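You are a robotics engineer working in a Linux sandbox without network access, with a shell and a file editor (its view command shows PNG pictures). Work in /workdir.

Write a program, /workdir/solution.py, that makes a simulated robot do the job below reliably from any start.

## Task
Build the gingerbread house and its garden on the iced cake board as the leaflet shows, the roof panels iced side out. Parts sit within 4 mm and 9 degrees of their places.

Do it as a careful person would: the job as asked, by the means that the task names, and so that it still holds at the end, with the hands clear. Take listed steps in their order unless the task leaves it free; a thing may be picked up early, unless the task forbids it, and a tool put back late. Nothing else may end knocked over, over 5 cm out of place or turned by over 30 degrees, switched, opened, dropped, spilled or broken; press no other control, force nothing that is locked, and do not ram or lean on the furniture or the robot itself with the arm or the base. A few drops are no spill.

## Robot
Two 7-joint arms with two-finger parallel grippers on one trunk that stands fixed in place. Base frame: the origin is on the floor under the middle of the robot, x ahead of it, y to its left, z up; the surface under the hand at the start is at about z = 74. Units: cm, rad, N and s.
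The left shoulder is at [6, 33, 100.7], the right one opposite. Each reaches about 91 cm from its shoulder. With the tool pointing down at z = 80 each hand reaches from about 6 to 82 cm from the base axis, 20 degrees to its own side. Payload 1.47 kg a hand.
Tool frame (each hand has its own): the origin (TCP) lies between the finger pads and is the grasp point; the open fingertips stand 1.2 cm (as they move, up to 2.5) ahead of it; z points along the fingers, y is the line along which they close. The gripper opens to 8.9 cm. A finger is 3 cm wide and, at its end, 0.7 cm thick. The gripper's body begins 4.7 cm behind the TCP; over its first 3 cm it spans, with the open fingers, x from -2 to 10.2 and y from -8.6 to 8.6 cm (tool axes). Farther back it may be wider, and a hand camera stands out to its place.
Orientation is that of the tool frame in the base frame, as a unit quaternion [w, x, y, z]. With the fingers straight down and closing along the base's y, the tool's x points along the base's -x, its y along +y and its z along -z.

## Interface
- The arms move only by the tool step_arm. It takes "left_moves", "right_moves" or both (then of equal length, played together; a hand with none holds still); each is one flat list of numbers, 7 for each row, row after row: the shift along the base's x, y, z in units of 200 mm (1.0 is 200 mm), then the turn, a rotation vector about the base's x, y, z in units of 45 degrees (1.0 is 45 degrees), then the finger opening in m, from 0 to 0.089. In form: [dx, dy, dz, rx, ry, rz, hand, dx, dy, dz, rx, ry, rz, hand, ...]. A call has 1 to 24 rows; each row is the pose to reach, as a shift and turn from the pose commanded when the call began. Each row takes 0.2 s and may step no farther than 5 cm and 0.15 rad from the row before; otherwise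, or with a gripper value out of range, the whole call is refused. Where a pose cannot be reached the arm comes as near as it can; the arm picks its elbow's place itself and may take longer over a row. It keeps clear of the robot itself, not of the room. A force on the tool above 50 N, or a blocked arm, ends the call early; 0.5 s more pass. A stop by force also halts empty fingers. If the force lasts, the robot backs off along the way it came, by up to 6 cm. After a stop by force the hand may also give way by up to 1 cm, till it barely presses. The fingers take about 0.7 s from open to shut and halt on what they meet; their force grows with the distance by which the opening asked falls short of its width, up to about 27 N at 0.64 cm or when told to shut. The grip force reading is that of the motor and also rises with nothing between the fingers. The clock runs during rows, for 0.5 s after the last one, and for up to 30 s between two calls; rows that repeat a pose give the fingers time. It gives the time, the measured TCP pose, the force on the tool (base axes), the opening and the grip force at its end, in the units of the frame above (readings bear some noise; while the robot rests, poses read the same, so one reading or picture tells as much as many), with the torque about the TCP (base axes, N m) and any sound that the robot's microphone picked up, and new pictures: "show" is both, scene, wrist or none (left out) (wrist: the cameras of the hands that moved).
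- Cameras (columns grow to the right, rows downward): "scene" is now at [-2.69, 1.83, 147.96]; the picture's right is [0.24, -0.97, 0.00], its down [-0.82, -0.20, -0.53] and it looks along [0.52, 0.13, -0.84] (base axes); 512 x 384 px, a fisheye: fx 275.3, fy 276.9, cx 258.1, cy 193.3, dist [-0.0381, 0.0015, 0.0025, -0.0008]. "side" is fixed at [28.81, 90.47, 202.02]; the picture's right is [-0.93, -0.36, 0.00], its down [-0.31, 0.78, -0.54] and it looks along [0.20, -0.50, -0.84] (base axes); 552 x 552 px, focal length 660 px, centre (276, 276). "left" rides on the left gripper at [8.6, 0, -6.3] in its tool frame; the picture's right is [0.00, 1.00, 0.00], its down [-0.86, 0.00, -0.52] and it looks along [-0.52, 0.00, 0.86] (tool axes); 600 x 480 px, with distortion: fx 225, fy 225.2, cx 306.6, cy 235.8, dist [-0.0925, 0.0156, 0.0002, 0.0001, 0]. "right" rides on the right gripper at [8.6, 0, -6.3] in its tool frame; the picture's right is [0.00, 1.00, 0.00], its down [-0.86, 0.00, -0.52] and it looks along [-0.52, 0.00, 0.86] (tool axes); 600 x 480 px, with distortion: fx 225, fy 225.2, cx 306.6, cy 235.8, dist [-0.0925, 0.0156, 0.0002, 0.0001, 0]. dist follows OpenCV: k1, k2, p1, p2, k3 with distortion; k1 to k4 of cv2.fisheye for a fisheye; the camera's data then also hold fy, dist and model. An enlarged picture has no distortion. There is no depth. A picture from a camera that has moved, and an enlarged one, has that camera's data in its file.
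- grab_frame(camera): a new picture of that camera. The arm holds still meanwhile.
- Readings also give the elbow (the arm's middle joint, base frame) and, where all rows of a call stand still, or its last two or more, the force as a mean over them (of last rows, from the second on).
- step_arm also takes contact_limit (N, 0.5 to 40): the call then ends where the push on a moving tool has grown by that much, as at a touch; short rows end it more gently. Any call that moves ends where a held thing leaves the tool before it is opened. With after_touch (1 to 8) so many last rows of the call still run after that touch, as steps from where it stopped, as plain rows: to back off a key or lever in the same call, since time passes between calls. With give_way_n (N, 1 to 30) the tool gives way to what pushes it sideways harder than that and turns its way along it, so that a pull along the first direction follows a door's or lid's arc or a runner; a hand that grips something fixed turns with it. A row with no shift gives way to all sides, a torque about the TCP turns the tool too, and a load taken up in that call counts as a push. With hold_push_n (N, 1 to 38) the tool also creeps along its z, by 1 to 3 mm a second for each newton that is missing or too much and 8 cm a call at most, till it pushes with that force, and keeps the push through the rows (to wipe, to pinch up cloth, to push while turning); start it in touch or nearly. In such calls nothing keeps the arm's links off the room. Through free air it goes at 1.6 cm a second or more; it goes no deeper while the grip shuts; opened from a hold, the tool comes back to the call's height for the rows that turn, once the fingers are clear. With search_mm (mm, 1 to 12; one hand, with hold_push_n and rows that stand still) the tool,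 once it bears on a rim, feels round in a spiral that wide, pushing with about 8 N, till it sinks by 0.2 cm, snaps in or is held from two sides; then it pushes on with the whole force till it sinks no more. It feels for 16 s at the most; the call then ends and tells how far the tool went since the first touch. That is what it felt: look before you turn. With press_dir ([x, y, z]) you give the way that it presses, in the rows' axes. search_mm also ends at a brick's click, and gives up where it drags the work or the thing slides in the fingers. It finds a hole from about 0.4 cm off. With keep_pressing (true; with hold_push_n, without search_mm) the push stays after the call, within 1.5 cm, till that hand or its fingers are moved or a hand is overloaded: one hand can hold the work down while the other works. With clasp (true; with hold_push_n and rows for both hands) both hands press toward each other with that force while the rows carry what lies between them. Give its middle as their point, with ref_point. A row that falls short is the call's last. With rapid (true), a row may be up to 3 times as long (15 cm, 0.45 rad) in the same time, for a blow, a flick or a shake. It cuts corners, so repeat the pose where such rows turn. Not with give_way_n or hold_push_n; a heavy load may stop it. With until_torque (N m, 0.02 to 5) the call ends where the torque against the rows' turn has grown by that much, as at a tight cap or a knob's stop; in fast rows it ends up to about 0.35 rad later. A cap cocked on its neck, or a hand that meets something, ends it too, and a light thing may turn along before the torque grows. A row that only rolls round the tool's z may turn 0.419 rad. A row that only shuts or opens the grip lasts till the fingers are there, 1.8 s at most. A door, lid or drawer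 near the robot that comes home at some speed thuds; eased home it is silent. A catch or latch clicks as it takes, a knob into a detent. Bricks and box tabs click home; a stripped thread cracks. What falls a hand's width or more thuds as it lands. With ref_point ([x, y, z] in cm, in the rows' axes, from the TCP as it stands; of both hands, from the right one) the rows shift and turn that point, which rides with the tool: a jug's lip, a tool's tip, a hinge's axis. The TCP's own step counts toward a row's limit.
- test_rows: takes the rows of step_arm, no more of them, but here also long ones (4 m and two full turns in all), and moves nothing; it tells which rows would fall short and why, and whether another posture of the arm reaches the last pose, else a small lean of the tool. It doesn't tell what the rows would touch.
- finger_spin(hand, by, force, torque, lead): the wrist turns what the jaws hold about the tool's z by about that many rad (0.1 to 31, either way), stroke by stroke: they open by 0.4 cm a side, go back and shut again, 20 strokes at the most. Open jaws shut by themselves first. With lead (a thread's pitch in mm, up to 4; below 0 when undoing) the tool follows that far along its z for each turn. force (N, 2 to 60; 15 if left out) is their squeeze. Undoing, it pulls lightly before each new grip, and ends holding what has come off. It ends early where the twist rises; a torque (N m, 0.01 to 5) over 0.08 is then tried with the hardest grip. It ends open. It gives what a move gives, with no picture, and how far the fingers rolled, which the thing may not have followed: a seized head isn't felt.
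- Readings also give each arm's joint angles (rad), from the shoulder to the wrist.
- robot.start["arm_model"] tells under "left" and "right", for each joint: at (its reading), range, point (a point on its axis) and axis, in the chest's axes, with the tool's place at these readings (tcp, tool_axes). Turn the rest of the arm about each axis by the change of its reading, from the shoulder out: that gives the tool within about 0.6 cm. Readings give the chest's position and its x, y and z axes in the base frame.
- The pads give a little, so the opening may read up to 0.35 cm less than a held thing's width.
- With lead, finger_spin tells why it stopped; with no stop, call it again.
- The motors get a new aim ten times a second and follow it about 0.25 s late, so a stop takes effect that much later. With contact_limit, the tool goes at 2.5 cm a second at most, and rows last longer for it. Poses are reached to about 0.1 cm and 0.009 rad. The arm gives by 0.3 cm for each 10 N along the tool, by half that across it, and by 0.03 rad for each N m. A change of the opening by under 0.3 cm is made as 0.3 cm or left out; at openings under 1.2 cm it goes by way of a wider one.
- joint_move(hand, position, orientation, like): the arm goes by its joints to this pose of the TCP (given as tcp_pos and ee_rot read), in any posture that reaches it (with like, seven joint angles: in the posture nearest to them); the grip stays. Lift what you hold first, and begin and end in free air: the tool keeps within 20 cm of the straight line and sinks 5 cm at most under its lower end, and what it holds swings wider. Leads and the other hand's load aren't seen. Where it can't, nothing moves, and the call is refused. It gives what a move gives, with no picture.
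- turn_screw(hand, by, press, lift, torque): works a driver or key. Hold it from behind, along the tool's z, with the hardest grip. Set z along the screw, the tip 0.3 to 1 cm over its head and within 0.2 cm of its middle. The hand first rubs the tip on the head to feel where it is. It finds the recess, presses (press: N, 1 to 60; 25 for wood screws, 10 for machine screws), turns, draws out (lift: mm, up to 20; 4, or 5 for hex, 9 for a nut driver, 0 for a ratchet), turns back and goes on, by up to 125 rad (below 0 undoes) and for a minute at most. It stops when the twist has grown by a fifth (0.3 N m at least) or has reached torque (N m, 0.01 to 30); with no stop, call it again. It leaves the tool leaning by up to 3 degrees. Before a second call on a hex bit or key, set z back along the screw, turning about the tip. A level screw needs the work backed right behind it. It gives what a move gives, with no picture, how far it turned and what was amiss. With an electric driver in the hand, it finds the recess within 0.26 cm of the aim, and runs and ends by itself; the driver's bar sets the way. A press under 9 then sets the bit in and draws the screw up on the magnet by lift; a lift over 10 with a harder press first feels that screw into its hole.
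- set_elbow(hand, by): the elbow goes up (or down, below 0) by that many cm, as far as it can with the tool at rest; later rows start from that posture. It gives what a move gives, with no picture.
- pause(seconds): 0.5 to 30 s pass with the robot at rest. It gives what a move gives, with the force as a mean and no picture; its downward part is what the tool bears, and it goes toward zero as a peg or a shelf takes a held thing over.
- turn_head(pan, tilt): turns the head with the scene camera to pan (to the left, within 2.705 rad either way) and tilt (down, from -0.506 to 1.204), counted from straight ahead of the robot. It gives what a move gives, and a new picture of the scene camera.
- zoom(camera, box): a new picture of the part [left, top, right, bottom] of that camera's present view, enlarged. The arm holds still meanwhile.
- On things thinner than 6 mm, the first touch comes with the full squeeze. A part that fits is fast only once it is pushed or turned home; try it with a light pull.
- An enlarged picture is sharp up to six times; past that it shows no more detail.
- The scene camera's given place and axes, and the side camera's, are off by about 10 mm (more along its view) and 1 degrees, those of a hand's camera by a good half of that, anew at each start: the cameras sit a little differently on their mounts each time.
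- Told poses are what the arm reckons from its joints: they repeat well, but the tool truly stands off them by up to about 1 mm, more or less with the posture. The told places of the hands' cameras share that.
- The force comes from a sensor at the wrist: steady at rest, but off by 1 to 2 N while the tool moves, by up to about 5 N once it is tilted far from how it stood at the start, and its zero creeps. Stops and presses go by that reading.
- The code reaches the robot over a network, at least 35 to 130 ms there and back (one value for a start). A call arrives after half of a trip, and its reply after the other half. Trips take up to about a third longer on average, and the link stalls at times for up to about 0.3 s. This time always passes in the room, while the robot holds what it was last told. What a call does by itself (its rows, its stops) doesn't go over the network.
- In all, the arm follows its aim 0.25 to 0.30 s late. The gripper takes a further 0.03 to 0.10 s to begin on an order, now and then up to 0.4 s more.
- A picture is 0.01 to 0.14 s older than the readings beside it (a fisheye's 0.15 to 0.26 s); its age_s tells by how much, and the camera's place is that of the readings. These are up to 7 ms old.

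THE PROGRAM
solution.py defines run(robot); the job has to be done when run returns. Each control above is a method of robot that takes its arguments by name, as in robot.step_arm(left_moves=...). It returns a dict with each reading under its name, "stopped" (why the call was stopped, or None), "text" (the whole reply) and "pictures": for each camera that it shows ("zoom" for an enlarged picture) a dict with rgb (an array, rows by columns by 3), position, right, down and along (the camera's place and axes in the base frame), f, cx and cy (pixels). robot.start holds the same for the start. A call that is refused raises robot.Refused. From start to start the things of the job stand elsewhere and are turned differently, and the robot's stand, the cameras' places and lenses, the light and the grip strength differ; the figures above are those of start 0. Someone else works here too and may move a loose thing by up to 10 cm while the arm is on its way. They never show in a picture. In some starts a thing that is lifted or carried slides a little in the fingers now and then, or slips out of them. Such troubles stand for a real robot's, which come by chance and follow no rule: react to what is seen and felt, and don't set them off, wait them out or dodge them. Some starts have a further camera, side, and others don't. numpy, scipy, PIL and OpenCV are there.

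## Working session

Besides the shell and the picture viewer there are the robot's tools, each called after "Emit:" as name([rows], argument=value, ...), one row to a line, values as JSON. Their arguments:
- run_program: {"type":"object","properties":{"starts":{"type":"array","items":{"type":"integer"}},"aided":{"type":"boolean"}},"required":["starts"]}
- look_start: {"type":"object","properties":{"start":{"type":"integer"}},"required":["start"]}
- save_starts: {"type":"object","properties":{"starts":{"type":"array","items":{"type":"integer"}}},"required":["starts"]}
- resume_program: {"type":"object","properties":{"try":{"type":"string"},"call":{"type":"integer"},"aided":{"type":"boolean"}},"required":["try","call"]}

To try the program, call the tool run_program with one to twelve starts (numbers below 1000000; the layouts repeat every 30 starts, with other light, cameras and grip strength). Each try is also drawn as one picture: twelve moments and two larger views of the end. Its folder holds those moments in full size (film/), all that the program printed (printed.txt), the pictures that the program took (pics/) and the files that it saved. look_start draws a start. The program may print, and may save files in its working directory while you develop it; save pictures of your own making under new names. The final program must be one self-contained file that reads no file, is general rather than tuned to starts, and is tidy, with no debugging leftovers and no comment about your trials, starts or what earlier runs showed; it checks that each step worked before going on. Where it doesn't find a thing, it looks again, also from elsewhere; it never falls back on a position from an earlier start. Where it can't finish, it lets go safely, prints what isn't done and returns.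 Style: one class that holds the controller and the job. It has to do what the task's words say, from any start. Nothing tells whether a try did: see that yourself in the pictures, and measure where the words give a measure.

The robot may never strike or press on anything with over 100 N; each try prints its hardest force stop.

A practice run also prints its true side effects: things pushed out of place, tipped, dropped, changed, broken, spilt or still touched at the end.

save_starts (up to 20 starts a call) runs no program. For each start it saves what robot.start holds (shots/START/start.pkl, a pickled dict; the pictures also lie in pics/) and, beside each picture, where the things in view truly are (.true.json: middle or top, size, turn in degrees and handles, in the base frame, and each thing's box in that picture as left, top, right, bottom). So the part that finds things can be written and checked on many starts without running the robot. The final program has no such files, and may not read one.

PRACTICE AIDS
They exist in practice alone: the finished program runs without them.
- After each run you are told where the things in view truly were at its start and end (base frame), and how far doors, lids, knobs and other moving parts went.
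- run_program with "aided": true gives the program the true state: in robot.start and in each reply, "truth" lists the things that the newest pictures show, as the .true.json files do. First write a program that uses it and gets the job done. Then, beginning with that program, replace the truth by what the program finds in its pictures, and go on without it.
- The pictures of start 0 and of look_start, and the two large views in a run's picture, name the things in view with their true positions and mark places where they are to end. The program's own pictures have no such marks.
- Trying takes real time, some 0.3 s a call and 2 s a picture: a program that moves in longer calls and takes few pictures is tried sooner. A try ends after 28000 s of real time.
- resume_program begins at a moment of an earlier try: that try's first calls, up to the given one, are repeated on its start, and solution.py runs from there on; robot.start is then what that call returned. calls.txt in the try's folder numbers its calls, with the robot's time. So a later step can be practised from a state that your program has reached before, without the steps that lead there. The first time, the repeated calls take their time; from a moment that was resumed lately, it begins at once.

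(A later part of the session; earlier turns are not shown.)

```bash
cd /workdir; wc -l src/*.py; cat src/a_geometry.py src/b_models.py
```

```text
   131 src/a_geometry.py
   181 src/b_models.py
   126 src/c_vision.py
   121 src/d_head.py
   192 src/e_move.py
   313 src/f_see.py
    78 src/g_ready.py
   152 src/h_layout.py
   188 src/j_panels.py
   167 src/k_loose.py
   246 src/l_handle.py
    71 src/m_job.py
   103 src/z_dev.py
  2069 total
"""Builds the gingerbread house and its garden on the iced cake board.

Lengths are in cm and angles in degrees. A pose is a 4 x 4 matrix. A panel's own frame has its
origin in the middle of its lower edge, x along that edge, y through the panel and z up.
"""
import contextlib
import functools
import itertools
from types import SimpleNamespace as Record

import cv2
import numpy as np
from numpy.linalg import inv, norm
from scipy.optimize import least_squares
from scipy.spatial.transform import Rotation


# ---------------------------------------------------------------- geometry

def frame(x=0.0, y=0.0, z=0.0, yaw=0.0, pitch=0.0, roll=0.0):
    pose = np.eye(4)
    pose[:3, :3] = Rotation.from_euler("ZYX", [yaw, pitch, roll], degrees=True).as_matrix()
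    pose[:3, 3] = x, y, z
    return pose


def nudge(six):
    """The pose of a shift and a rotation vector, or many such."""
    rows = np.reshape(six, (-1, 6))
    poses = np.tile(np.eye(4), (len(rows), 1, 1))
    poses[:, :3, :3] = Rotation.from_rotvec(rows[:, 3:], degrees=True).as_matrix()
    poses[:, :3, 3] = rows[:, :3]
    return poses.reshape(np.shape(six)[:-1] + (4, 4))


def six_of(pose):
    return np.r_[pose[:3, 3], Rotation.from_matrix(pose[:3, :3]).as_rotvec(degrees=True)]


def apply(pose, points):
    return np.asarray(points, float) @ pose[:3, :3].T + pose[:3, 3]


def shifted(pose, shift):
    """The pose after a shift in the base frame; many shifts give many poses."""
    offset = np.zeros(np.shape(shift)[:-1] + (4, 4))
    offset[..., :3, 3] = shift
    return pose + offset


def raised(pose, height):
    return shifted(pose, (0, 0, height))


def backed(pose, distance):
    """A tool pose, drawn back as steeply upwards as the plane between its fingers allows."""
    return shifted(pose, distance * unit((0, 0, 1) - pose[2, 1] * pose[:3, 1]))


def unit(vector):
    return np.asarray(vector, float) / np.maximum(norm(vector, axis=-1, keepdims=True), 1e-9)


def dot(a, b):
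    return np.sum(a * b, axis=-1)


def heading(vector):
    return np.degrees(np.arctan2(vector[1], vector[0]))


def angle_between(a, b):
    return np.degrees(np.arctan2(norm(np.cross(a, b)), np.dot(a, b)))


def wrap(angle):
    return (angle + 180) % 360 - 180


def level(pose, height):
    """The same place and heading, but upright and at the given height."""
    return frame(*pose[:2, 3], height, heading(pose[:3, 0]))


def hand_pose(x, y, z, turn=0.0, lean=0.0, roll=0.0):
    """Fingers down. Turn 0 has the camera towards -x; a lean below 0 lifts the camera."""
    return frame(x, y, z, turn, -lean, roll) @ np.diag([-1.0, 1.0, -1.0, 1.0])


TURNS = np.array([frame(yaw=yaw) for yaw in range(0, 360, 15)])


def prism(outline, depth, pose=np.eye(4)):
    """An outline in x and z, drawn out along y."""
    flat = np.array(outline, float)
    if np.sum(flat[:, 0] * np.roll(flat[:, 1], -1) - flat[:, 1] * np.roll(flat[:, 0], -1)) < 0:
        flat = flat[::-1]
    n = len(flat)
    verts = np.vstack([np.insert(flat, 1, y, axis=1) for y in (-depth / 2, depth / 2)])
    faces = [list(range(n)), list(range(2 * n - 1, n - 1, -1))]
    faces += [[(i + 1) % n, i, i + n, (i + 1) % n + n] for i in range(n)]
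    return apply(pose, verts), faces


def lathe(profile, pose=np.eye(4), n=16, hollow=False):
    """A profile of (radius, z), turned about z."""
    turn = np.arange(n) * 2 * np.pi / n
    verts = np.array([(r * np.cos(a), r * np.sin(a), z) for r, z in profile for a in turn])
    m = len(profile)
    faces = [[k * n + i, k * n + (i + 1) % n, (k + 1) % m * n + (i + 1) % n, (k + 1) % m * n + i]
             for k in range(m if hollow else m - 1) for i in range(n)]
    if not hollow:
        faces += [list(range(n - 1, -1, -1)), list(range((m - 1) * n, m * n))]
    return apply(pose, verts), faces


def mesh(*solids):
    verts, faces = np.zeros((0, 3)), []
    for points, loops in solids:
        faces += [np.array(loop) + len(verts) for loop in loops]
        verts = np.vstack([verts, points])
    normals = np.array([unit(np.cross(verts[f], verts[np.roll(f, -1)]).sum(0)) for f in faces])
    owner = {(a, b): k for k, f in enumerate(faces) for a, b in zip(f, np.roll(f, -1))}
    edges = np.array([(a, b, k, owner[b, a]) for (a, b), k in owner.items()])
    return Record(verts=verts, faces=faces, normals=normals, edges=edges,
                  middles=np.array([verts[f].mean(0) for f in faces]))


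def grid(*axes):
    return np.stack(np.meshgrid(*axes, indexing="ij"), -1).reshape(-1, len(axes)).astype(float)


# ---------------------------------------------------------------- what the things look like

TABLE = 74.0
ICING = 1.4     # the board's top, above the table
DECK = 1.0      # a rack's top, above the table
THICK = 0.7     # every panel
RAIL = 0.6      # the height of the rails on the board

# Logarithms of red, green and blue, counted from those of the table.
COLOURS = {name: np.float32(logs) for name, logs in {
    "table": (0.0, 0.0, 0.0), "icing": (0.4, 0.25, 0.1), "rail": (-0.25, -0.2, -0.15),
    "rack": (-0.32, -0.42, -0.48), "brown": (-0.3, -0.82, -1.25), "green": (-0.93, -0.64, -1.09),
    "red": (-0.05, -1.02, -1.05), "orange": (0.07, -0.53, -1.09), "yellow": (0.15, -0.15, -1.12),
    "purple": (-0.43, -1.0, -0.47)}.items()}


def block(x, y, z, pose=np.eye(4)):
    """A box between the given bounds."""
    outline = [(x[0], z[0]), (x[1], z[0]), (x[1], z[1]), (x[0], z[1])]
    return prism(outline, abs(y[1] - y[0]), pose @ frame(y=np.mean(y)))


def slot(pose, length, height, runs=None):
    """The rails round a panel's foot. runs gives length and middle of each piece of a broken side."""
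    def rail(span, where):
        side = [(0.19, 0), (0.19, height - 0.06), (0.13, height)]
        return prism(side + [(-x, z) for x, z in side[::-1]], span, pose @ where)

    return ([rail(span, frame(x, s * 0.585, yaw=90)) for span, x in runs or [(length, 0)] for s in (-1, 1)]
            + [rail(1.5, frame(s * (length + 0.38) / 2)) for s in (-1, 1)])


def flat_kind(outline, bodies, **features):
    """A kind of part that is known by its outline. Its cloud is a spread of points within that."""
    outline = np.float32(outline)
    low, high = outline.min(0), outline.max(0)
    area = cv2.contourArea(outline)
    spread = grid(*(np.linspace(a + 0.2, b - 0.2, int((b - a) / np.sqrt(area / 70)) + 1) for a, b in zip(low, high)))
    cloud = np.insert([point for point in spread if cv2.pointPolygonTest(outline, point, False) > 0], 1, 0, axis=1)
    return Record(bodies=bodies, cloud=cloud, area=area, size=norm(high - low), soft=False, **features)


def panel(colour, grip, entry, span, half, stands=(0,)):
    """A panel, from the right half of its outline.

    grip is the height at which the TCP holds it, entry how far it sinks into its place.
    span tells how it can be held edge to edge: the height, the turn of the hand, the width and the opening.
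    stands are the turns in its own plane at which it stays upright on the table.
    """
    outline = half + [(-x, z) for x, z in half[::-1] if x > 0]
    return flat_kind(outline, [(mesh(prism(outline, THICK)), colour)], grip=grip, entry=entry, width=THICK,
                     spans=[span], stands=stands, foot=2 * max(x for x, z in half if z == 0))


def candy_stick():
    along = frame(pitch=90)
    bands = [lathe([(0.55, x - 0.4), (0.55, x + 0.4)], along) for x in np.arange(-3, 4) * 1.57]
    bodies = [(mesh(*bands), "red"), (mesh(lathe([(0.54, -5.5), (0.54, 5.5)], along)), "icing")]
    return flat_kind([(5.2, -0.55), (5.2, 0.55), (-5.2, 0.55), (-5.2, -0.55)], bodies,
                     grip=2.0, entry=1.0, width=1.1, spans=[], stands=(0,))


def gumdrop_kind(colour):
    shape = mesh(lathe([(0.895, 0.0), (0.84, 1.15), (0.65, 1.62), (0.3, 1.8)], n=24))
    return Record(bodies=[(shape, colour)], area=2.7, size=2.4, soft=True, entry=0.27, width=1.75)


WAIST = 0.7     # the height on a gumdrop at which it is held
HEAD = [(1.03 * np.cos(a), 5.15 + 1.03 * np.sin(a)) for a in np.radians([-30, -5, 20, 45, 75])]
KINDS = {
    "wall": panel("brown", 5.7, RAIL, (3.2, 0, 6.4, 7.8),
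                  [(5, 0), (5, 6.4), (4.22, 6.4), (4.02, 6.2), (4.02, 3.18), (3.18, 3.18), (3.18, 6.2), (2.98, 6.4)],
                  stands=(0, 90, -90)),
    "gable": panel("brown", 10.6, 6.4, (2.0, 90, 8.16, 8.32),
                   [(3.88, 0), (4.08, 0.2), (4.08, 3.22), (4.92, 3.22), (4.92, 0.2), (5.12, 0),
                    (6, 0), (6, 4.6), (7.2, 5.85), (6.65, 6.4), (6, 5.8), (0, 11.8)]),
    "roof panel": panel("brown", 8.3, 2.8, (4.2, 0, 8.4, 8.9), [(5.75, 0), (5.75, 8.4)], stands=(0, 180, 90, -90)),
    "candy stick": candy_stick(),
    "tree foot": panel("green", 4.6, RAIL, (2.6, 90, 4.0, 6.2),
                       [(2.6, 0), (1.6, 2.6), (2, 2.6), (1.05, 4.95), (0.62, 4.95), (0.42, 4.75), (0.42, 2.4)]),
    "tree top": panel("green", 7.8, 5.0, (2.6, 90, 4.0, 6.2),
                      [(0.42, 2.5), (0.42, 0.2), (0.62, 0), (2.6, 0), (1.6, 2.6), (2, 2.6), (1.15, 5), (1.5, 5),
                       (0.12, 7.55)]),
    "fence": panel("brown", 3.9, RAIL, (2.05, 90, 7.0, 8.2),
                   [(3.5, 0), (3.5, 2.5), (2.8, 3.3), (2.1, 2.5), (1.4, 3.3), (0.7, 2.5), (0, 3.3)]),
    "man": panel("brown", 5.6, RAIL, (3.4, 90, 4.6, 6.0),
                 [(0, 1.55), (0.35, 0), (1.7, 0), (1.0, 2.95), (2.08, 2.9), (2.3, 3.4), (2.08, 3.95), (1.0, 4.27),
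                  (0.55, 4.3)] + HEAD),
    **{f"{colour} gumdrop": gumdrop_kind(colour) for colour in ("yellow", "red", "purple", "orange")},
}
CARRIES = {"wall": "gable", "gable": "roof panel", "roof panel": "candy stick", "tree foot": "tree top"}


def on_board(x, y, yaw=0.0):
    return frame(x, y, ICING, yaw)


def on_rack(x, y):
    return frame(x, y, DECK)


def on_slope(side):
    """A roof panel's place: its lower edge in the gables' hooks, its iced side (-y) out."""
    return on_board(6 * side, 4.5, 90 * side) @ frame(z=5.8, roll=-45) @ frame(y=-THICK / 2)


# The leaflet's steps: kind of part, its rack, where it stands there, its place on the board.
LEAFLET = [
    *[("wall", "house rack", on_rack(6.4 * s, -11.5), on_board(4.5 * s, 4.5, 90)) for s in (-1, 1)],
    *[("gable", "house rack", on_rack(0, y), on_board(0, to)) for y, to in ((6.5, 8.1), (12, 0.9))],
    *[("roof panel", "house rack", on_rack(0, y), on_slope(s)) for y, s in ((-5.5, -1), (0.3, 1))],
    ("candy stick", "house rack", frame(10.4, 3, DECK + 1.3, 90), frame(0, 4.5, ICING + 12.46, 90)),
    *[("tree foot", "garden rack", on_rack(5 * s, 6.5), on_board(11 * s, 4.5, 90)) for s in (-1, 1)],
    *[("tree top", "garden rack", on_rack(5 * s, 12), on_board(11 * s, 4.5)) for s in (-1, 1)],
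    ("yellow gumdrop", None, None, on_board(-2.1, -4.3)),
    ("red gumdrop", None, None, on_board(2.1, -4.3)),
    ("purple gumdrop", None, None, on_board(-2.1, -8.9)),
    ("orange gumdrop", None, None, on_board(2.1, -8.9)),
    *[("fence", "garden rack", on_rack(5.5 * s, -4.5), on_board(9.2 * s, -9.2)) for s in (-1, 1)],
    *[("man", "garden rack", on_rack(5 * s, 1), on_board(7 * s, -4.5)) for s in (-1, 1)],
]


def board_bodies():
    ring = [(0.985, 0), (1.365, 0), (1.365, 0.21), (1.305, 0.27), (1.045, 0.27), (0.985, 0.21)]
    broken = {"wall": [(5.5, 0)], "tree foot": [(1.9, -1.7), (1.9, 1.7)]}
    rails = []
    for kind, _, _, place in LEAFLET:
        if kind in ("wall", "tree foot", "fence", "man"):
            rails += slot(place, KINDS[kind].foot + 0.11, RAIL, broken.get(kind))
        elif "gumdrop" in kind:
            rails.append(lathe(ring, place, hollow=True))
    return [(mesh(block((-14.5, 14.5), (-11.2, 11.2), (0, ICING))), "icing"), (mesh(*rails), "rail")]


def rack_bodies(name):
    holders = [solid for kind, rack, home, _ in LEAFLET if rack == name and kind != "candy stick"
               for solid in slot(home, KINDS[kind].foot + 0.15, 0.95)]
    return [(mesh(block((-13, 13), (-15, 15), (DECK - 0.5, DECK))), "rack"), (mesh(*holders), "rack")]


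def fingertip(gap):
    """How far the fingertips stand ahead of the TCP."""
    return np.interp(gap, (3.0, 5.0, 7.0, 8.9), (2.5, 2.3, 1.9, 1.2))


def hand_solids(gap):
    """The fingers, and all that is behind them, in the tool's frame."""
    a, tip = gap / 2, fingertip(gap)
    knuckle = 5.3 + 0.8 * a, np.interp(a, (0, 1.5, 2.5, 4.45), (-3.8, -4.6, -5.2, -7.0))
    link = [(a, tip - 3.8), (a + 1.6, tip - 4.1), knuckle, (5, knuckle[1] - 2.5), (a, -4.7)]
    fingers, rest = [], []
    for side in (frame(), frame(yaw=180)):
        fingers += [block((-1.6, 1.6), (a, a + 0.68), (tip - 3.8, tip), side),
                    block((-1.0, 1.0), (a + 0.68, a + 1.3), (tip - 4.2, tip - 0.85), side)]
        rest.append(prism(link, 2.6, side @ frame(yaw=90)))
    rest += [prism([(-2.1, -4.6), (2.1, -4.6), (3.8, -16), (-3.8, -16)], 10.2),
             block((-5.5, -2.5), (-1.7, 1.7), (-11.9, -7.5))]
    return fingers, rest


CAMERA_BODY = [prism([(7.0, -7.7), (8.8, -6.0), (10.7, -8.5), (8.8, -9.7)], 4.0),
               prism([(3.4, -11.0), (7.6, -8.2), (8.4, -9.3), (3.4, -12.6)], 1.6)]


CAMERA = frame(8.6, 0, -6.3) @ frame(pitch=-31.14) @ frame(yaw=90)


def skin(shape, spacing=0.8):
    """Points along all edges of a shape."""
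    ends = shape.verts[shape.edges[shape.edges[:, 0] < shape.edges[:, 1], :2]]
    points = np.vstack([np.linspace(a, b, int(norm(b - a) / spacing) + 2) for a, b in ends])
    return points[np.unique(np.rint(points * 4), axis=0, return_index=True)[1]]


@functools.cache
def hand_skin(gap):
    fingers, rest = hand_solids(gap)
    return skin(mesh(*fingers)), skin(mesh(*rest, *CAMERA_BODY))
```

```bash
cd /workdir; cat src/d_head.py src/e_move.py src/f_see.py
```

```text
# ---------------------------------------------------------------- the job

class Trouble(Exception):
    """A step did not go as it should."""


class OutOfReach(Trouble):
    """A part or its place cannot be reached where the board and the racks now stand."""


class Builder:
    """Moves the two arms, keeps track of every thing by the hand cameras, and does the job."""

    def __init__(self, robot):
        self.robot = robot
        self.state = robot.start
        self.hands = [Record(name=name, side=side, shoulder=np.array([6.0, 33.0 * side, 100.7]), gap=8.9,
                             mount=np.zeros(6), tint=None, lens=robot.start["pictures"][name],
                             rest=hand_pose(*rest, 106, 180))
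                      for name, side, rest in (("left", 1, (30, 60)), ("right", -1, (36, -46)))]
        self.left, self.right = self.hands
        self.board = Record(name="board", bodies=board_bodies(), on=None, local=None)
        racks = {name: Record(name=name, bodies=rack_bodies(name), on=None, local=None, hand=hand)
                 for name, hand in (("house rack", self.left), ("garden rack", self.right))}
        self.plates = [self.board, *racks.values()]
        self.parts = [Record(name=kind, **vars(KINDS[kind]), on=racks.get(rack), local=home,
                             rack=racks.get(rack), home=home, place=place, near=None,
                             loose=rack is None, stuck=False, done=False)
                      for kind, rack, home, place in LEAFLET]
        self.chance = np.random.default_rng(0)
        self.table = None       # on the plan: where the table is
        self.barred = None      # on the plan: where something tall may be
        self.drawn = []         # the plates that were drawn nearer, in that order, each with where it stood
        self.busy = None        # the hand that is out of its rest

    # ------------------------------------------------------------ where things are

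    def tool(self, hand):
        w, x, y, z = self.state[f"{hand.name}_ee_rot"]
        pose = frame(*self.state[f"{hand.name}_tcp_pos"])
        pose[:3, :3] = Rotation.from_quat([x, y, z, w]).as_matrix()
        return pose

    def opening(self, hand):
        return self.state[f"{hand.name}_opening"]

    def grip_force(self, hand):
        return self.state[f"{hand.name}_grasp_force"]

    def load(self, hand):
        return next((part for part in self.parts if part.on is hand), None)

    def held(self, thing):
        return thing.on is self.left or thing.on is self.right

    def pose(self, thing, view=None):
        """A thing's pose: it rests on the table, on another thing or in a hand."""
        if thing.on is None:
            return thing.local
        if self.held(thing):
            own = view is not None and view.hand is thing.on
            return (view.camera @ inv(CAMERA) if own else self.tool(thing.on)) @ thing.local
        return self.pose(thing.on) @ thing.local

    def attach(self, thing, carrier, pose=None):
        """From now on the thing goes with this carrier."""
        pose = self.pose(thing) if pose is None else pose
        thing.on, thing.local = carrier, np.eye(4)
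        thing.local = inv(self.pose(thing)) @ pose

    def lose(self, part):
        """From now on it is only known near which point a part should be."""
        if part.local is not None:
            part.near = self.middle(part)
            part.near[2] = self.floor_at(part.near) + 0.8
        part.on, part.local, part.loose = None, None, True

    def middle(self, thing):
        corners = self.extent(thing)
        return (corners.min(0) + corners.max(0)) / 2

    def known(self):
        return [thing for thing in self.plates + self.parts if thing.local is not None
                and (thing.on is None or self.held(thing) or thing.on.local is not None)]

    def extent(self, thing):
        """The corners of a thing, in the base frame."""
        return apply(self.pose(thing), np.vstack([shape.verts for shape, _ in thing.bodies]))

    def relief(self, *without):
        """Heights over the plan: as they are, widened a little, and widened for free travel."""
        near, _ = render(PLAN, [(shape, FROM_ABOVE @ self.pose(thing)) for thing in self.known()
                                if not self.held(thing) and not any(thing is other for other in without)
                                for shape, _ in thing.bodies])
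        heights = np.float32(np.maximum(FROM_ABOVE[2, 3] - 1 / np.maximum(near, 1e-9), TABLE))
        if self.barred is not None:
            heights[self.barred] = TABLE + 34
        wide = cv2.dilate(heights, disc(1.75 / CELL))
        for part in self.parts:
            if part.local is None and part.near is not None and not part.soft:
                around = norm((plan_points() - part.near)[..., :2], axis=-1) < part.size / 2 + 3
                wide[around] = np.maximum(wide[around], part.near[2] + 0.7 * part.size)
        return Record(exact=heights, tight=cv2.dilate(heights, disc(1)), wide=wide)

    @staticmethod
    def headroom(heights, points):
        return np.min(points[:, 2] - sample(heights, on_plan(points), cv2.INTER_NEAREST))

    def carrier_at(self, point):
        """The plate under a point, if any."""
        for plate in self.plates:
            half = plate.bodies[0][0].verts.max(0)
            if np.all(np.abs(apply(inv(plate.local), point)[:2]) < half[:2]):
                return plate
        return None

    def floor_at(self, point):
        plate = self.carrier_at(point)
        return TABLE + (0 if plate is None else plate.bodies[0][0].verts[:, 2].max())

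    # ------------------------------------------------------------ what the arms can do

    @staticmethod
    def wrist(hand, pose):
        """The arm at one or many tool poses, with its elbow up.

        Of the tool, pitch counts from straight up, bend from the forearm, and skew out of the arm's plane.
        """
        x, y, axis, tcp = np.moveaxis(pose[..., :3, :], -1, 0)
        flange = tcp - 24.7 * axis
        outward = unit((flange - hand.shoulder) * (1, 1, 0))
        offset = unit(np.cross(np.cross(outward, (0, 0, 1)), axis))
        centre = flange - 7.6 * offset
        span = centre - hand.shoulder
        stretch, apart = norm(span, axis=-1), dot(span, outward)
        forearm = np.arctan2(apart, span[..., 2]) + np.arccos(np.clip((stretch ** 2 + 347) / (70.2 * stretch), -1, 1))
        pitch = np.degrees(np.arctan2(dot(axis, outward), axis[..., 2])) % 360
        return Record(flange=flange, centre=centre, outward=outward, stretch=stretch, apart=apart, pitch=pitch,
                      bend=pitch - np.degrees(forearm) - 12.75,
                      skew=abs(np.degrees(np.arcsin(np.cross(outward, axis)[..., 2]))),
                      twist=np.degrees(np.arctan2(-dot(offset, y), dot(offset, x))))

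    def strain(self, hand, pose):
        """How awkward a tool pose is for an arm; infinite where it is out of reach."""
        wrist = self.wrist(hand, pose)
        room = np.min([norm(wrist.flange[..., :2] - hand.shoulder[:2] * (1, across), axis=-1) for across in (0, -1)], axis=0)
        excess = [(wrist.stretch - 59) / 2.5, (27 - wrist.apart) / 5, (abs(wrist.twist) - 115) / 20,
                  (wrist.pitch - 205) / 20, (15 + wrist.skew / 2 - wrist.bend) / 15, (29 - room) / 4]
        reached = ((wrist.stretch < 64) & (wrist.apart > 17) & (abs(wrist.twist) < 162) & (wrist.pitch < 235)
                   & (wrist.bend > -25) & (wrist.skew < 10 + 1.6 * np.maximum(wrist.bend, 0)) & (room > 22))
        return np.where(reached, np.sum(np.maximum(excess, 0) ** 2, axis=0), np.inf)

    def arm_points(self, hand, pose):
        """Points under the wrist and the forearm."""
        wrist = self.wrist(hand, pose)
        back = 9 * unit(hand.shoulder + (0, 0, 14) - wrist.centre)
        centres = [wrist.flange + 5 * pose[:3, 2], wrist.flange, (wrist.flange + wrist.centre) / 2,
                   wrist.centre, wrist.centre + back, wrist.centre + 2 * back]
        spread = grid((-4, -2, 0, 2, 4), (-4, -2, 0, 2, 4))
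        shell = np.column_stack([spread, -np.sqrt(36 - np.sum(spread ** 2, axis=1))])
        return (np.array(centres)[:, None] + shell).reshape(-1, 3)

    def crowding(self, hand, pose, gap, relief, fingers=True):
        """How close the hand comes to other things; infinite where it would touch them."""
        tips, body = (apply(pose, points) for points in hand_skin(gap))
        if (self.headroom(relief.tight, body) < 0.3 or self.headroom(relief.wide, self.arm_points(hand, pose)) < 0.5
                or fingers and self.headroom(relief.tight, tips) < 0.05):
            return np.inf
        return (2 * np.clip(1.5 - self.headroom(relief.wide, body), 0, 1.5)
                + fingers * np.clip(-self.headroom(relief.wide, tips), 0, 1))

    # ------------------------------------------------------------ moving

    def play(self, hand, start, poses, **options):
        """Sends tool poses as rows, counted from start. Tells whether something stopped them."""
        for first in range(0, len(poses), 24):
            rows = [[*(pose[:3, 3] - start[:3, 3]) / 20, *six_of(pose @ inv(start))[3:] / 45, hand.gap / 100]
                    for pose in poses[first:first + 24]]
            self.state = self.robot.step_arm(**{f"{hand.name}_moves": np.ravel(rows).tolist()}, **options)
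            self.check_load(hand)
            if self.state["stopped"]:
                return True
            start = poses[first:first + 24][-1]
        return False

    def check_load(self, hand):
        """Makes sure that a held part is still between the fingers."""
        part = self.load(hand)
        if part is None:
            return
        slack = self.grip_force(hand) < 1 and self.opening(hand) < hand.gap + 0.07
        if "left the tool" in (self.state["stopped"] or "") or (slack if part.soft else self.opening(hand) < 0.3):
            self.lose(part)
            self.grip(hand, 3.0)
            raise Trouble(f"the {part.name} has slipped out of the fingers")

    def between(self, hand, start, goal, shares):
        """Poses from start to goal, turned the way round that the last joint allows."""
        swing = unit(np.cross(start[:3, 2], goal[:3, 2])) * angle_between(start[:3, 2], goal[:3, 2])
        wanted = self.wrist(hand, goal).twist - self.wrist(hand, start).twist
        spin = heading((inv(nudge(np.r_[0, 0, 0, swing]) @ start) @ goal)[:3, 0])
        if abs(spin) > 20:
            spin = wanted + wrap(spin - wanted)
        shift = goal[:3, 3] - start[:3, 3]
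        poses = []
        for share in shares(norm(shift), np.hypot(norm(swing), spin)):
            pose = nudge(np.r_[0, 0, 0, share * swing]) @ start @ frame(yaw=share * spin)
            pose[:3, 3] = start[:3, 3] + share * shift
            poses.append(pose)
        return poses

    def glide(self, hand, *goals, stride=4.0, rest=0, **options):
        """Moves straight from goal to goal, easing in and out. Tells whether something stopped it."""
        def eased(distance, turn):
            count = int(np.ceil(1.5 * max(distance / stride, turn / 7.2))) + (distance > 0.5)
            share = np.arange(1, count + 1) / max(count, 1)
            return share * share * (3 - 2 * share)

        start = self.tool(hand)
        poses = []
        for origin, goal in zip((start, *goals), goals):
            poses += self.between(hand, origin, goal, eased)
        return self.play(hand, start, poses + [goals[-1]] * rest, **options)

    def feel(self, hand, goal, limit, step):
        """Goes slowly to a pose, in pieces that each aim anew, till it meets a force. Tells whether it did."""
        def even(distance, turn):
            count = max(1, int(np.ceil(max(distance / step, turn / 2))))
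            return np.arange(1, count + 1) / count

        line = self.between(hand, self.tool(hand), goal, even)
        for first in range(0, len(line), 16):
            start = self.tool(hand)
            poses = self.between(hand, start, line[first:first + 16][-1], even)
            if self.play(hand, start, poses + poses[-1:], contact_limit=limit):
                return True
        return False

    def servo(self, hand, goal, within=0.05):
        """Brings the tool to a pose close by, as exactly as it reads."""
        for _ in range(3):
            self.glide(hand, goal, rest=2)
            miss = six_of(inv(goal) @ self.tool(hand))
            if norm(miss[:2]) < within and norm(miss[3:]) < 8 * within:
                break

    def lift(self, hand, height, **options):
        return self.glide(hand, self.within_reach(hand, raised(self.tool(hand), height)), **options)

    def grip(self, hand, gap):
        hand.gap = gap
        self.play(hand, np.eye(4), [np.eye(4)] * 2)
        return self.opening(hand)

    def within_reach(self, hand, pose):
        """The pose, drawn in towards the shoulder as far as the arm needs."""
        while (wrist := self.wrist(hand, pose)).stretch > 63.5:
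            pose = shifted(pose, -0.5 * wrist.outward)
        return pose

    def fold(self, hand, pose):
        """Goes by the joints to a pose high over the table, with the elbow up and the wrist unwound."""
        wrist = self.wrist(hand, pose)
        like = np.radians([-hand.side * heading(wrist.outward), -10, 0, 125, 0, wrist.bend, -hand.side * wrist.twist])
        x, y, z, w = Rotation.from_matrix(pose[:3, :3]).as_quat()
        self.state = self.robot.joint_move(hand=hand.name, position=pose[:3, 3].tolist(), orientation=[w, x, y, z],
                                           like=like.tolist())

    def travel(self, hand, goal, rest=0):
        """Takes the hand, with its load, over everything to a pose in free air."""
        if self.busy is not hand:
            self.withdraw()
            self.busy = hand
        relief = self.relief()
        part = self.load(hand)
        load = [apply(part.local, skin(shape)) for shape, _ in part.bodies] if part else []
        points = np.vstack(hand_skin(hand.gap))

        def clear(pose):
            sagged = [apply(raised(pose, -2.5), body) for body in load]
            return self.headroom(relief.wide, np.vstack([apply(pose, points), self.arm_points(hand, pose), *sagged])) > 1.5

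        def even(distance, turn):
            return np.linspace(0, 1, int(max(distance / 2, turn / 10)) + 2)

        def lifted(pose, height):
            return self.within_reach(hand, raised(pose, max(0, height - pose[2, 3])))

        for _ in range(2):
            if abs(self.state[f"{hand.name}_joint angles"][2]) > 0.5:
                self.state = self.robot.set_elbow(hand=hand.name, by=15)
            start = self.tool(hand)
            for height in np.arange(min(start[2, 3], goal[2, 3]), 118, 2.0):
                up, over = lifted(start, height), lifted(goal, height)
                way = self.between(hand, up, over, even)
                wrists = self.wrist(hand, np.array(way))
                if np.all(wrists.skew < 12 + 2 * np.maximum(wrists.bend, 0)) and all(map(clear, way)):
< truncated lines 299-375 >
...      """Pictures of what lies round a point from several sides. Near the board they are tied to it."""
        views, boards = [], []
        for pose in self.all_round(hand, point, distance, slants, count):
            views.append(self.look_from(hand, pose, point, radius))
            if self.carrier_at(point) is self.board and self.track(self.board, wide := self.snap(hand)):
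                views[-1].camera = wide.camera
            boards.append(self.board.local)
        for view, board in zip(views, boards):
            view.camera = self.board.local @ inv(board) @ view.camera
        return views

    def look_from(self, hand, pose, point, radius):
        """A picture of what lies round a point, with the hand at a pose."""
        if pose is None:
            raise Trouble(f"the {hand.name} hand gets no view of a place")
        self.travel(hand, pose, rest=2)
        return self.snap(hand, point + radius * grid((-1, 1), (-1, 1), (0,)))

    def look_at(self, hand, point, radius, distance):
        """A picture of what lies round a point: from the shoulder's side, or else from any."""
        poses = (pose for sides in ([0], range(45, 360, 45))
                 for pose in self.vantages(hand, point, distance, (10, 25, 40, 55), sides))
        return self.look_from(hand, next(poses, None), point, radius)

    @staticmethod
    def eye(view):
        """Takes the base frame to the camera's."""
        return inv(view.camera @ nudge(view.hand.mount))

    def draw(self, view):
        """The scene as it should look: a list of its bodies, inverse depths, and the body at each pixel."""
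        eye = self.eye(view)
        bodies = [Record(thing=thing, shape=shape, colour=colour, pose=eye @ self.pose(thing, view))
                  for thing in self.known() for shape, colour in thing.bodies]
        bodies.append(Record(thing=None, shape=view.gripper, colour=None, pose=eye @ view.camera @ inv(CAMERA)))
        near, owner = render(view, [(body.shape, body.pose) for body in bodies])
        owner[cv2.dilate(np.uint8(owner == len(bodies) - 1), np.ones((7, 7))) > 0] = len(bodies) - 1
        return bodies, near, owner

    def edge_marks(self, view, thing, reach):
        """Where the outlines of a thing should show, and where the picture has them."""
        bodies, near, owner = self.draw(view)
        colours = chroma(np.array([COLOURS.get(body.colour, np.full(3, np.nan)) for body in bodies]
                                  + [COLOURS["table"]]))
        to_thing = inv(self.eye(view) @ self.pose(thing, view))
        marks = [np.zeros((0, 9))]
        for index, body in enumerate(bodies[:-1]):
            rides = body.thing.on is thing and thing is not self.board
            if not (body.thing is thing or rides) or body.colour == "icing":
                continue
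            points, outward = outline_points(view, body.shape, body.pose)
            points = apply(body.pose, points)
            pixels = project(view, points)
            within, beyond, farther = (sample(owner, pixels + d * outward, cv2.INTER_NEAREST) for d in (-1.5, 2, 3.5))
            contrast = colours[index] - colours[beyond]
            depth = 1 / np.maximum(sample(near, pixels - 1.5 * outward, cv2.INTER_NEAREST), 1e-6)
            shows = (inside(view, pixels, 5) & (within == index) & (beyond == farther)
                     & (depth > points[:, 2] - 1.5) & (norm(contrast, axis=1) > 0.1))
            if shows.any():
                points, outward, pixels = points[shows], outward[shows], pixels[shows]
                scale = view.f / np.median(points[:, 2])
                offset, strength = find_edges(view, pixels, outward, contrast[shows], int(max(2, reach * scale)))
                marks.append(np.column_stack([apply(to_thing, points), outward, pixels + offset[:, None] * outward,
                                              strength, np.full(len(points), scale)]))
        marks = np.vstack(marks)
        return Record(view=view, points=marks[:, :3], outward=marks[:, 3:5], found=marks[:, 5:7],
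                      clear=marks[:, 7] > 0.3, scale=marks[:, 8])

    def fit(self, thing, views, slack, reach):
        """Moves a thing till its outlines lie on the pictures' edges; gives the share that does.

        slack is how far it may move along and about its own axes, reach how far off an edge is looked for.
        """
        carrier, start = self.pose(thing) @ inv(thing.local), thing.local
        slack = np.r_[0.5, slack] + 1e-4
        x = np.zeros(len(slack))

        def misses(x, marks):
            pixels = project(marks.view, apply(self.eye(marks.view) @ carrier @ start @ nudge(x[1:]), marks.points))
            return dot(pixels - marks.found, marks.outward) + x[0]

        while True:
            sets = [self.edge_marks(view, thing, reach) for view in views]
            scales = np.concatenate([marks.scale for marks in sets])
            if len(scales) < 12:
                return 0.0
            x = solve(lambda x: np.concatenate([misses(x, marks)[marks.clear] for marks in sets]),
                      x, slack, max(0.6, 0.2 * reach * np.median(scales)))
            thing.local = start @ nudge(x[1:])
            if reach < 0.13:
                break
            reach *= 0.6
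        errors = np.concatenate([np.where(marks.clear, np.abs(misses(x, marks)), np.inf) for marks in sets])
        return np.mean(errors < np.maximum(1.0, 0.05 * scales))

    def fit_plate(self, plate, view, reach):
        """Fits a plate that lies on the table. What it seems off in height and tilt is put down to the view."""
        view.camera = view.told
        support = self.fit(plate, [view], (2, 2, 0.5 * reach, 0.5 * reach, 0.5 * reach, 5), reach)
        fitted, plate.local = plate.local, level(plate.local, TABLE)
        view.camera = plate.local @ inv(fitted) @ view.told
        return support

    # ------------------------------------------------------------ searching

    def overview(self, hand, x, y):
        """A wide picture from high above a point of the table, never twice from quite the same place."""
        x, y = (x, y) + self.chance.uniform(-2, 2, 2)
        outward = np.array([x, y]) - hand.shoulder[:2]
        lean = np.interp(norm(outward), (45, 65), (-5, -25))
        self.travel(hand, self.within_reach(hand, hand_pose(x, y, 103, 180 + heading(outward), lean)), rest=1)
        view = self.snap(hand)
        self.take_tint(view)
        return view

    def take_tint(self, view):
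        """The table's colour in this camera: that of the bluer half of what lies in the work area."""
        pixels = project(view, apply(self.eye(view), grid(np.arange(30, 85), np.arange(-38, 60), (TABLE,))))
        logs = sample(view.logs, pixels[inside(view, pixels) & (pixels[:, 1] < view.centre[1] + 0.2 * view.f)])
        blueness = logs[:, 2] - logs[:, 0]
        view.hand.tint = np.median(logs[blueness > np.percentile(blueness, 80) - 0.06], axis=0)
        view.tint = view.hand.tint

    def spread_out(self, view, image, points):
        """An image laid on points of the room; nan where the camera does not see them."""
        seen = apply(self.eye(view), points)
        pixels = project(view, seen)
        if not hasattr(view, "fingers"):
            _, owner = render(view, [(view.gripper, self.eye(view) @ view.camera @ inv(CAMERA))])
            view.fingers = cv2.dilate(np.uint8(owner == 0), disc(12))
        shows = inside(view, pixels) & (seen[..., 2] > 5) & (sample(view.fingers, pixels, cv2.INTER_NEAREST) == 0)
        return np.where(shows, sample(image, pixels), np.nan)

    def landmarks(self, plate):
        """Groups of points by which a plate is known, each with its colour."""
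        half = plate.bodies[0][0].verts.max(0)
        flat = grid(*(np.arange(-h - 1.25, h + 1.5, 0.5) for h in half[:2]))
        out = np.max(np.abs(flat) - half[:2], axis=1)
        groups = [("table", np.insert(flat[out > 0.5], 2, 0, axis=1)),
                  (plate.bodies[0][1], np.insert(flat[(out < -0.5) & (out > -2)], 2, half[2], axis=1))]
        if plate is self.board:
            rails = skin(plate.bodies[1][0])
            apart = np.array([norm(rails[:, :2] - point, axis=1).min() for point in flat])
            groups += [("table", rails), ("icing", np.insert(flat[(out < -2) & (apart > 1)], 2, half[2], axis=1))]
        for colour in ("brown", "green"):
            points = [apply(part.local, skin(shape)) for part in self.parts if part.on is plate
                      for shape, its in part.bodies if its == colour]
            if points:
                points = np.vstack(points)
                groups.append((colour, points[points[:, 2] > half[2] + 1.2]))
        pick = np.random.default_rng(0)
        return [(colour, points[pick.permutation(len(points))[:110]]) for colour, points in groups]

    def search_plate(self, plate, views):
        """Finds a plate anywhere in wide pictures. Gives the share of its outlines that fit."""
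        names = ["table", "icing", "rack", "brown", "green"]
        looks = [likeness(view.logs - view.tint, names) for view in views]
        floor = plan_points(2)

        @functools.cache
        def layer(colour, height):
            stack = np.array([self.spread_out(view, look[..., names.index(colour)].copy(), floor + (0, 0, height))
                              for view, look in zip(views, looks)])
            mean = (np.nansum(stack, axis=0) + 0.03) / (np.sum(np.isfinite(stack), axis=0) + 0.1)
            return np.pad(np.float32(mean), 50)

        groups, peaks = self.landmarks(plate), []
        rows, columns = floor.shape[:2]
        for yaw in range(0, 360, 4):
            score = np.zeros((rows // 2, columns // 2), np.float32)
            for colour, points in groups:
                total = np.zeros_like(score)
                for x, y, z in apply(frame(yaw=yaw), points):
                    row, column = 50 - round(2 * y), 50 + round(2 * x)
                    total += layer(colour, 1.5 * round(z / 1.5))[row:row + rows:2, column:column + columns:2]
                score += total / len(points)
            row, column = np.unravel_index(np.argmax(score), score.shape)
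            peaks.append((score[row, column], frame(*floor[2 * row, 2 * column], yaw)))
        best = max(peaks, key=lambda peak: peak[0])[1]
        turned = max((peak for peak in peaks if peak[1][:3, 0] @ best[:3, 0] < 0), key=lambda peak: peak[0])[1]
        results = []
        for guess in (best, turned):
            plate.local = guess
            view = max(views, key=lambda view: len(self.edge_marks(view, plate, 0.1).points))
            results.append((self.fit_plate(plate, view, 2.0), plate.local))
        support, plate.local = max(results, key=lambda result: result[0])
        return support

    def map_table(self, views):
        """Marks on the plan where the table is, and where the leaflet or a wall may stand."""
        floor = plan_points()
        blueness = np.fmax.reduce([self.spread_out(view, (view.logs - view.tint) @ np.float32([-1, 0, 1]), floor)
                                   for view in views])
        bare = cv2.morphologyEx(np.uint8(blueness > -0.18), cv2.MORPH_OPEN, disc(4))
        _, labels, stats, _ = cv2.connectedComponentsWithStats(bare)
        sure = np.uint8((labels == 1 + np.argmax(stats[1:, cv2.CC_STAT_AREA])) & (blueness > -0.1))
        hull = cv2.convexHull(cv2.findNonZero(cv2.morphologyEx(sure, cv2.MORPH_OPEN, disc(2.5 / CELL))))
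        self.table, self.barred = cv2.fillConvexPoly(np.zeros_like(sure), hull, 1) > 0, None
        covered = cv2.dilate(np.uint8(self.relief().exact > TABLE + 0.2), disc(3 / CELL))
        unknown = cv2.morphologyEx(np.uint8((bare == 0) & (covered == 0)), cv2.MORPH_OPEN, disc(3 / CELL))
        low, high = floor[self.table].min(0) - 13, floor[self.table].max(0) + 13
        beyond = np.any((floor < low) | (floor > high), axis=-1) & (floor[..., 0] > 25)
        self.barred = (unknown > 0) & (floor[..., 0] > 82) & self.table | beyond

    @staticmethod
    def coloured(view, colour):
        """The pixels that have a colour. Warm light turns the hue of green and purple more than that of the rest."""
        tones, wanted = chroma(view.logs - view.hand.tint), chroma(COLOURS[colour])
        strength = tones @ np.float32(unit(wanted))
        purity = 0.9 if colour in ("green", "purple") else 0.975
        return (strength > 0.45 * norm(wanted)) & (strength > purity * norm(tones, axis=-1))

    def coverage(self, part, views):
        """The share of the pixels where a part should show that have its colour."""
        found = wanted = 20
        for view in views:
            bodies, _, owner = self.draw(view)
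            mine = owner == next(index for index, body in enumerate(bodies) if body.thing is part)
            found, wanted = found + np.sum(self.coloured(view, part.bodies[0][1]) & mine), wanted + np.sum(mine)
        return found / wanted

    def stains(self, view, part):
        """The pixels of a part's colour, those of them that nothing known explains, and the known inverse depths."""
        colour = part.bodies[0][1]
        bodies, near, owner = self.draw(view)
        similar = [None] + [name for name, logs in COLOURS.items() if name not in ("icing", "rack")
                            and unit(chroma(logs)) @ unit(chroma(COLOURS[colour])) > (0.9 if part.soft else 0.92)]
        alike = [index for index, body in enumerate(bodies) if body.thing is not part and body.colour in similar]
        eye = inv(self.eye(view))
        brush = disc(min(0.45 * view.f / (eye[2, 3] - TABLE), 12))
        every = np.uint8(self.coloured(view, colour))
        if not part.soft:
            every = cv2.morphologyEx(every, cv2.MORPH_CLOSE, brush)
        return every, every & (cv2.dilate(np.uint8(np.isin(owner, alike)), brush) == 0), near

    def blobs(self, view, part):
        """Where unexplained patches of a part's colour and size lie on the table, the likeliest first."""
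        eye = inv(self.eye(view))
        _, _, stats, middles = cv2.connectedComponentsWithStats(self.stains(view, part)[1])
        found = []
        for pixels, middle in zip(stats[1:, cv2.CC_STAT_AREA], middles[1:]):
            ray = np.r_[(middle - view.centre) / view.f, 1]
            way, floor = eye[:3, :3] @ ray, TABLE
            for _ in range(2):
                depth = (floor + 0.8 - eye[2, 3]) / min(way[2], -1e-3)
                point = eye[:3, 3] + depth * way
                floor = self.floor_at(point)
            area = pixels * (depth / view.f) ** 2 / norm(ray)
            if (pixels > 10 and 1.0 < area < 2 * part.area
                    and sample(np.uint8(self.table & ~self.barred), on_plan(point[None]), cv2.INTER_NEAREST)[0]):
                found.append((abs(area - part.area), point))
        return [point for _, point in sorted(found, key=lambda entry: entry[0])]
```

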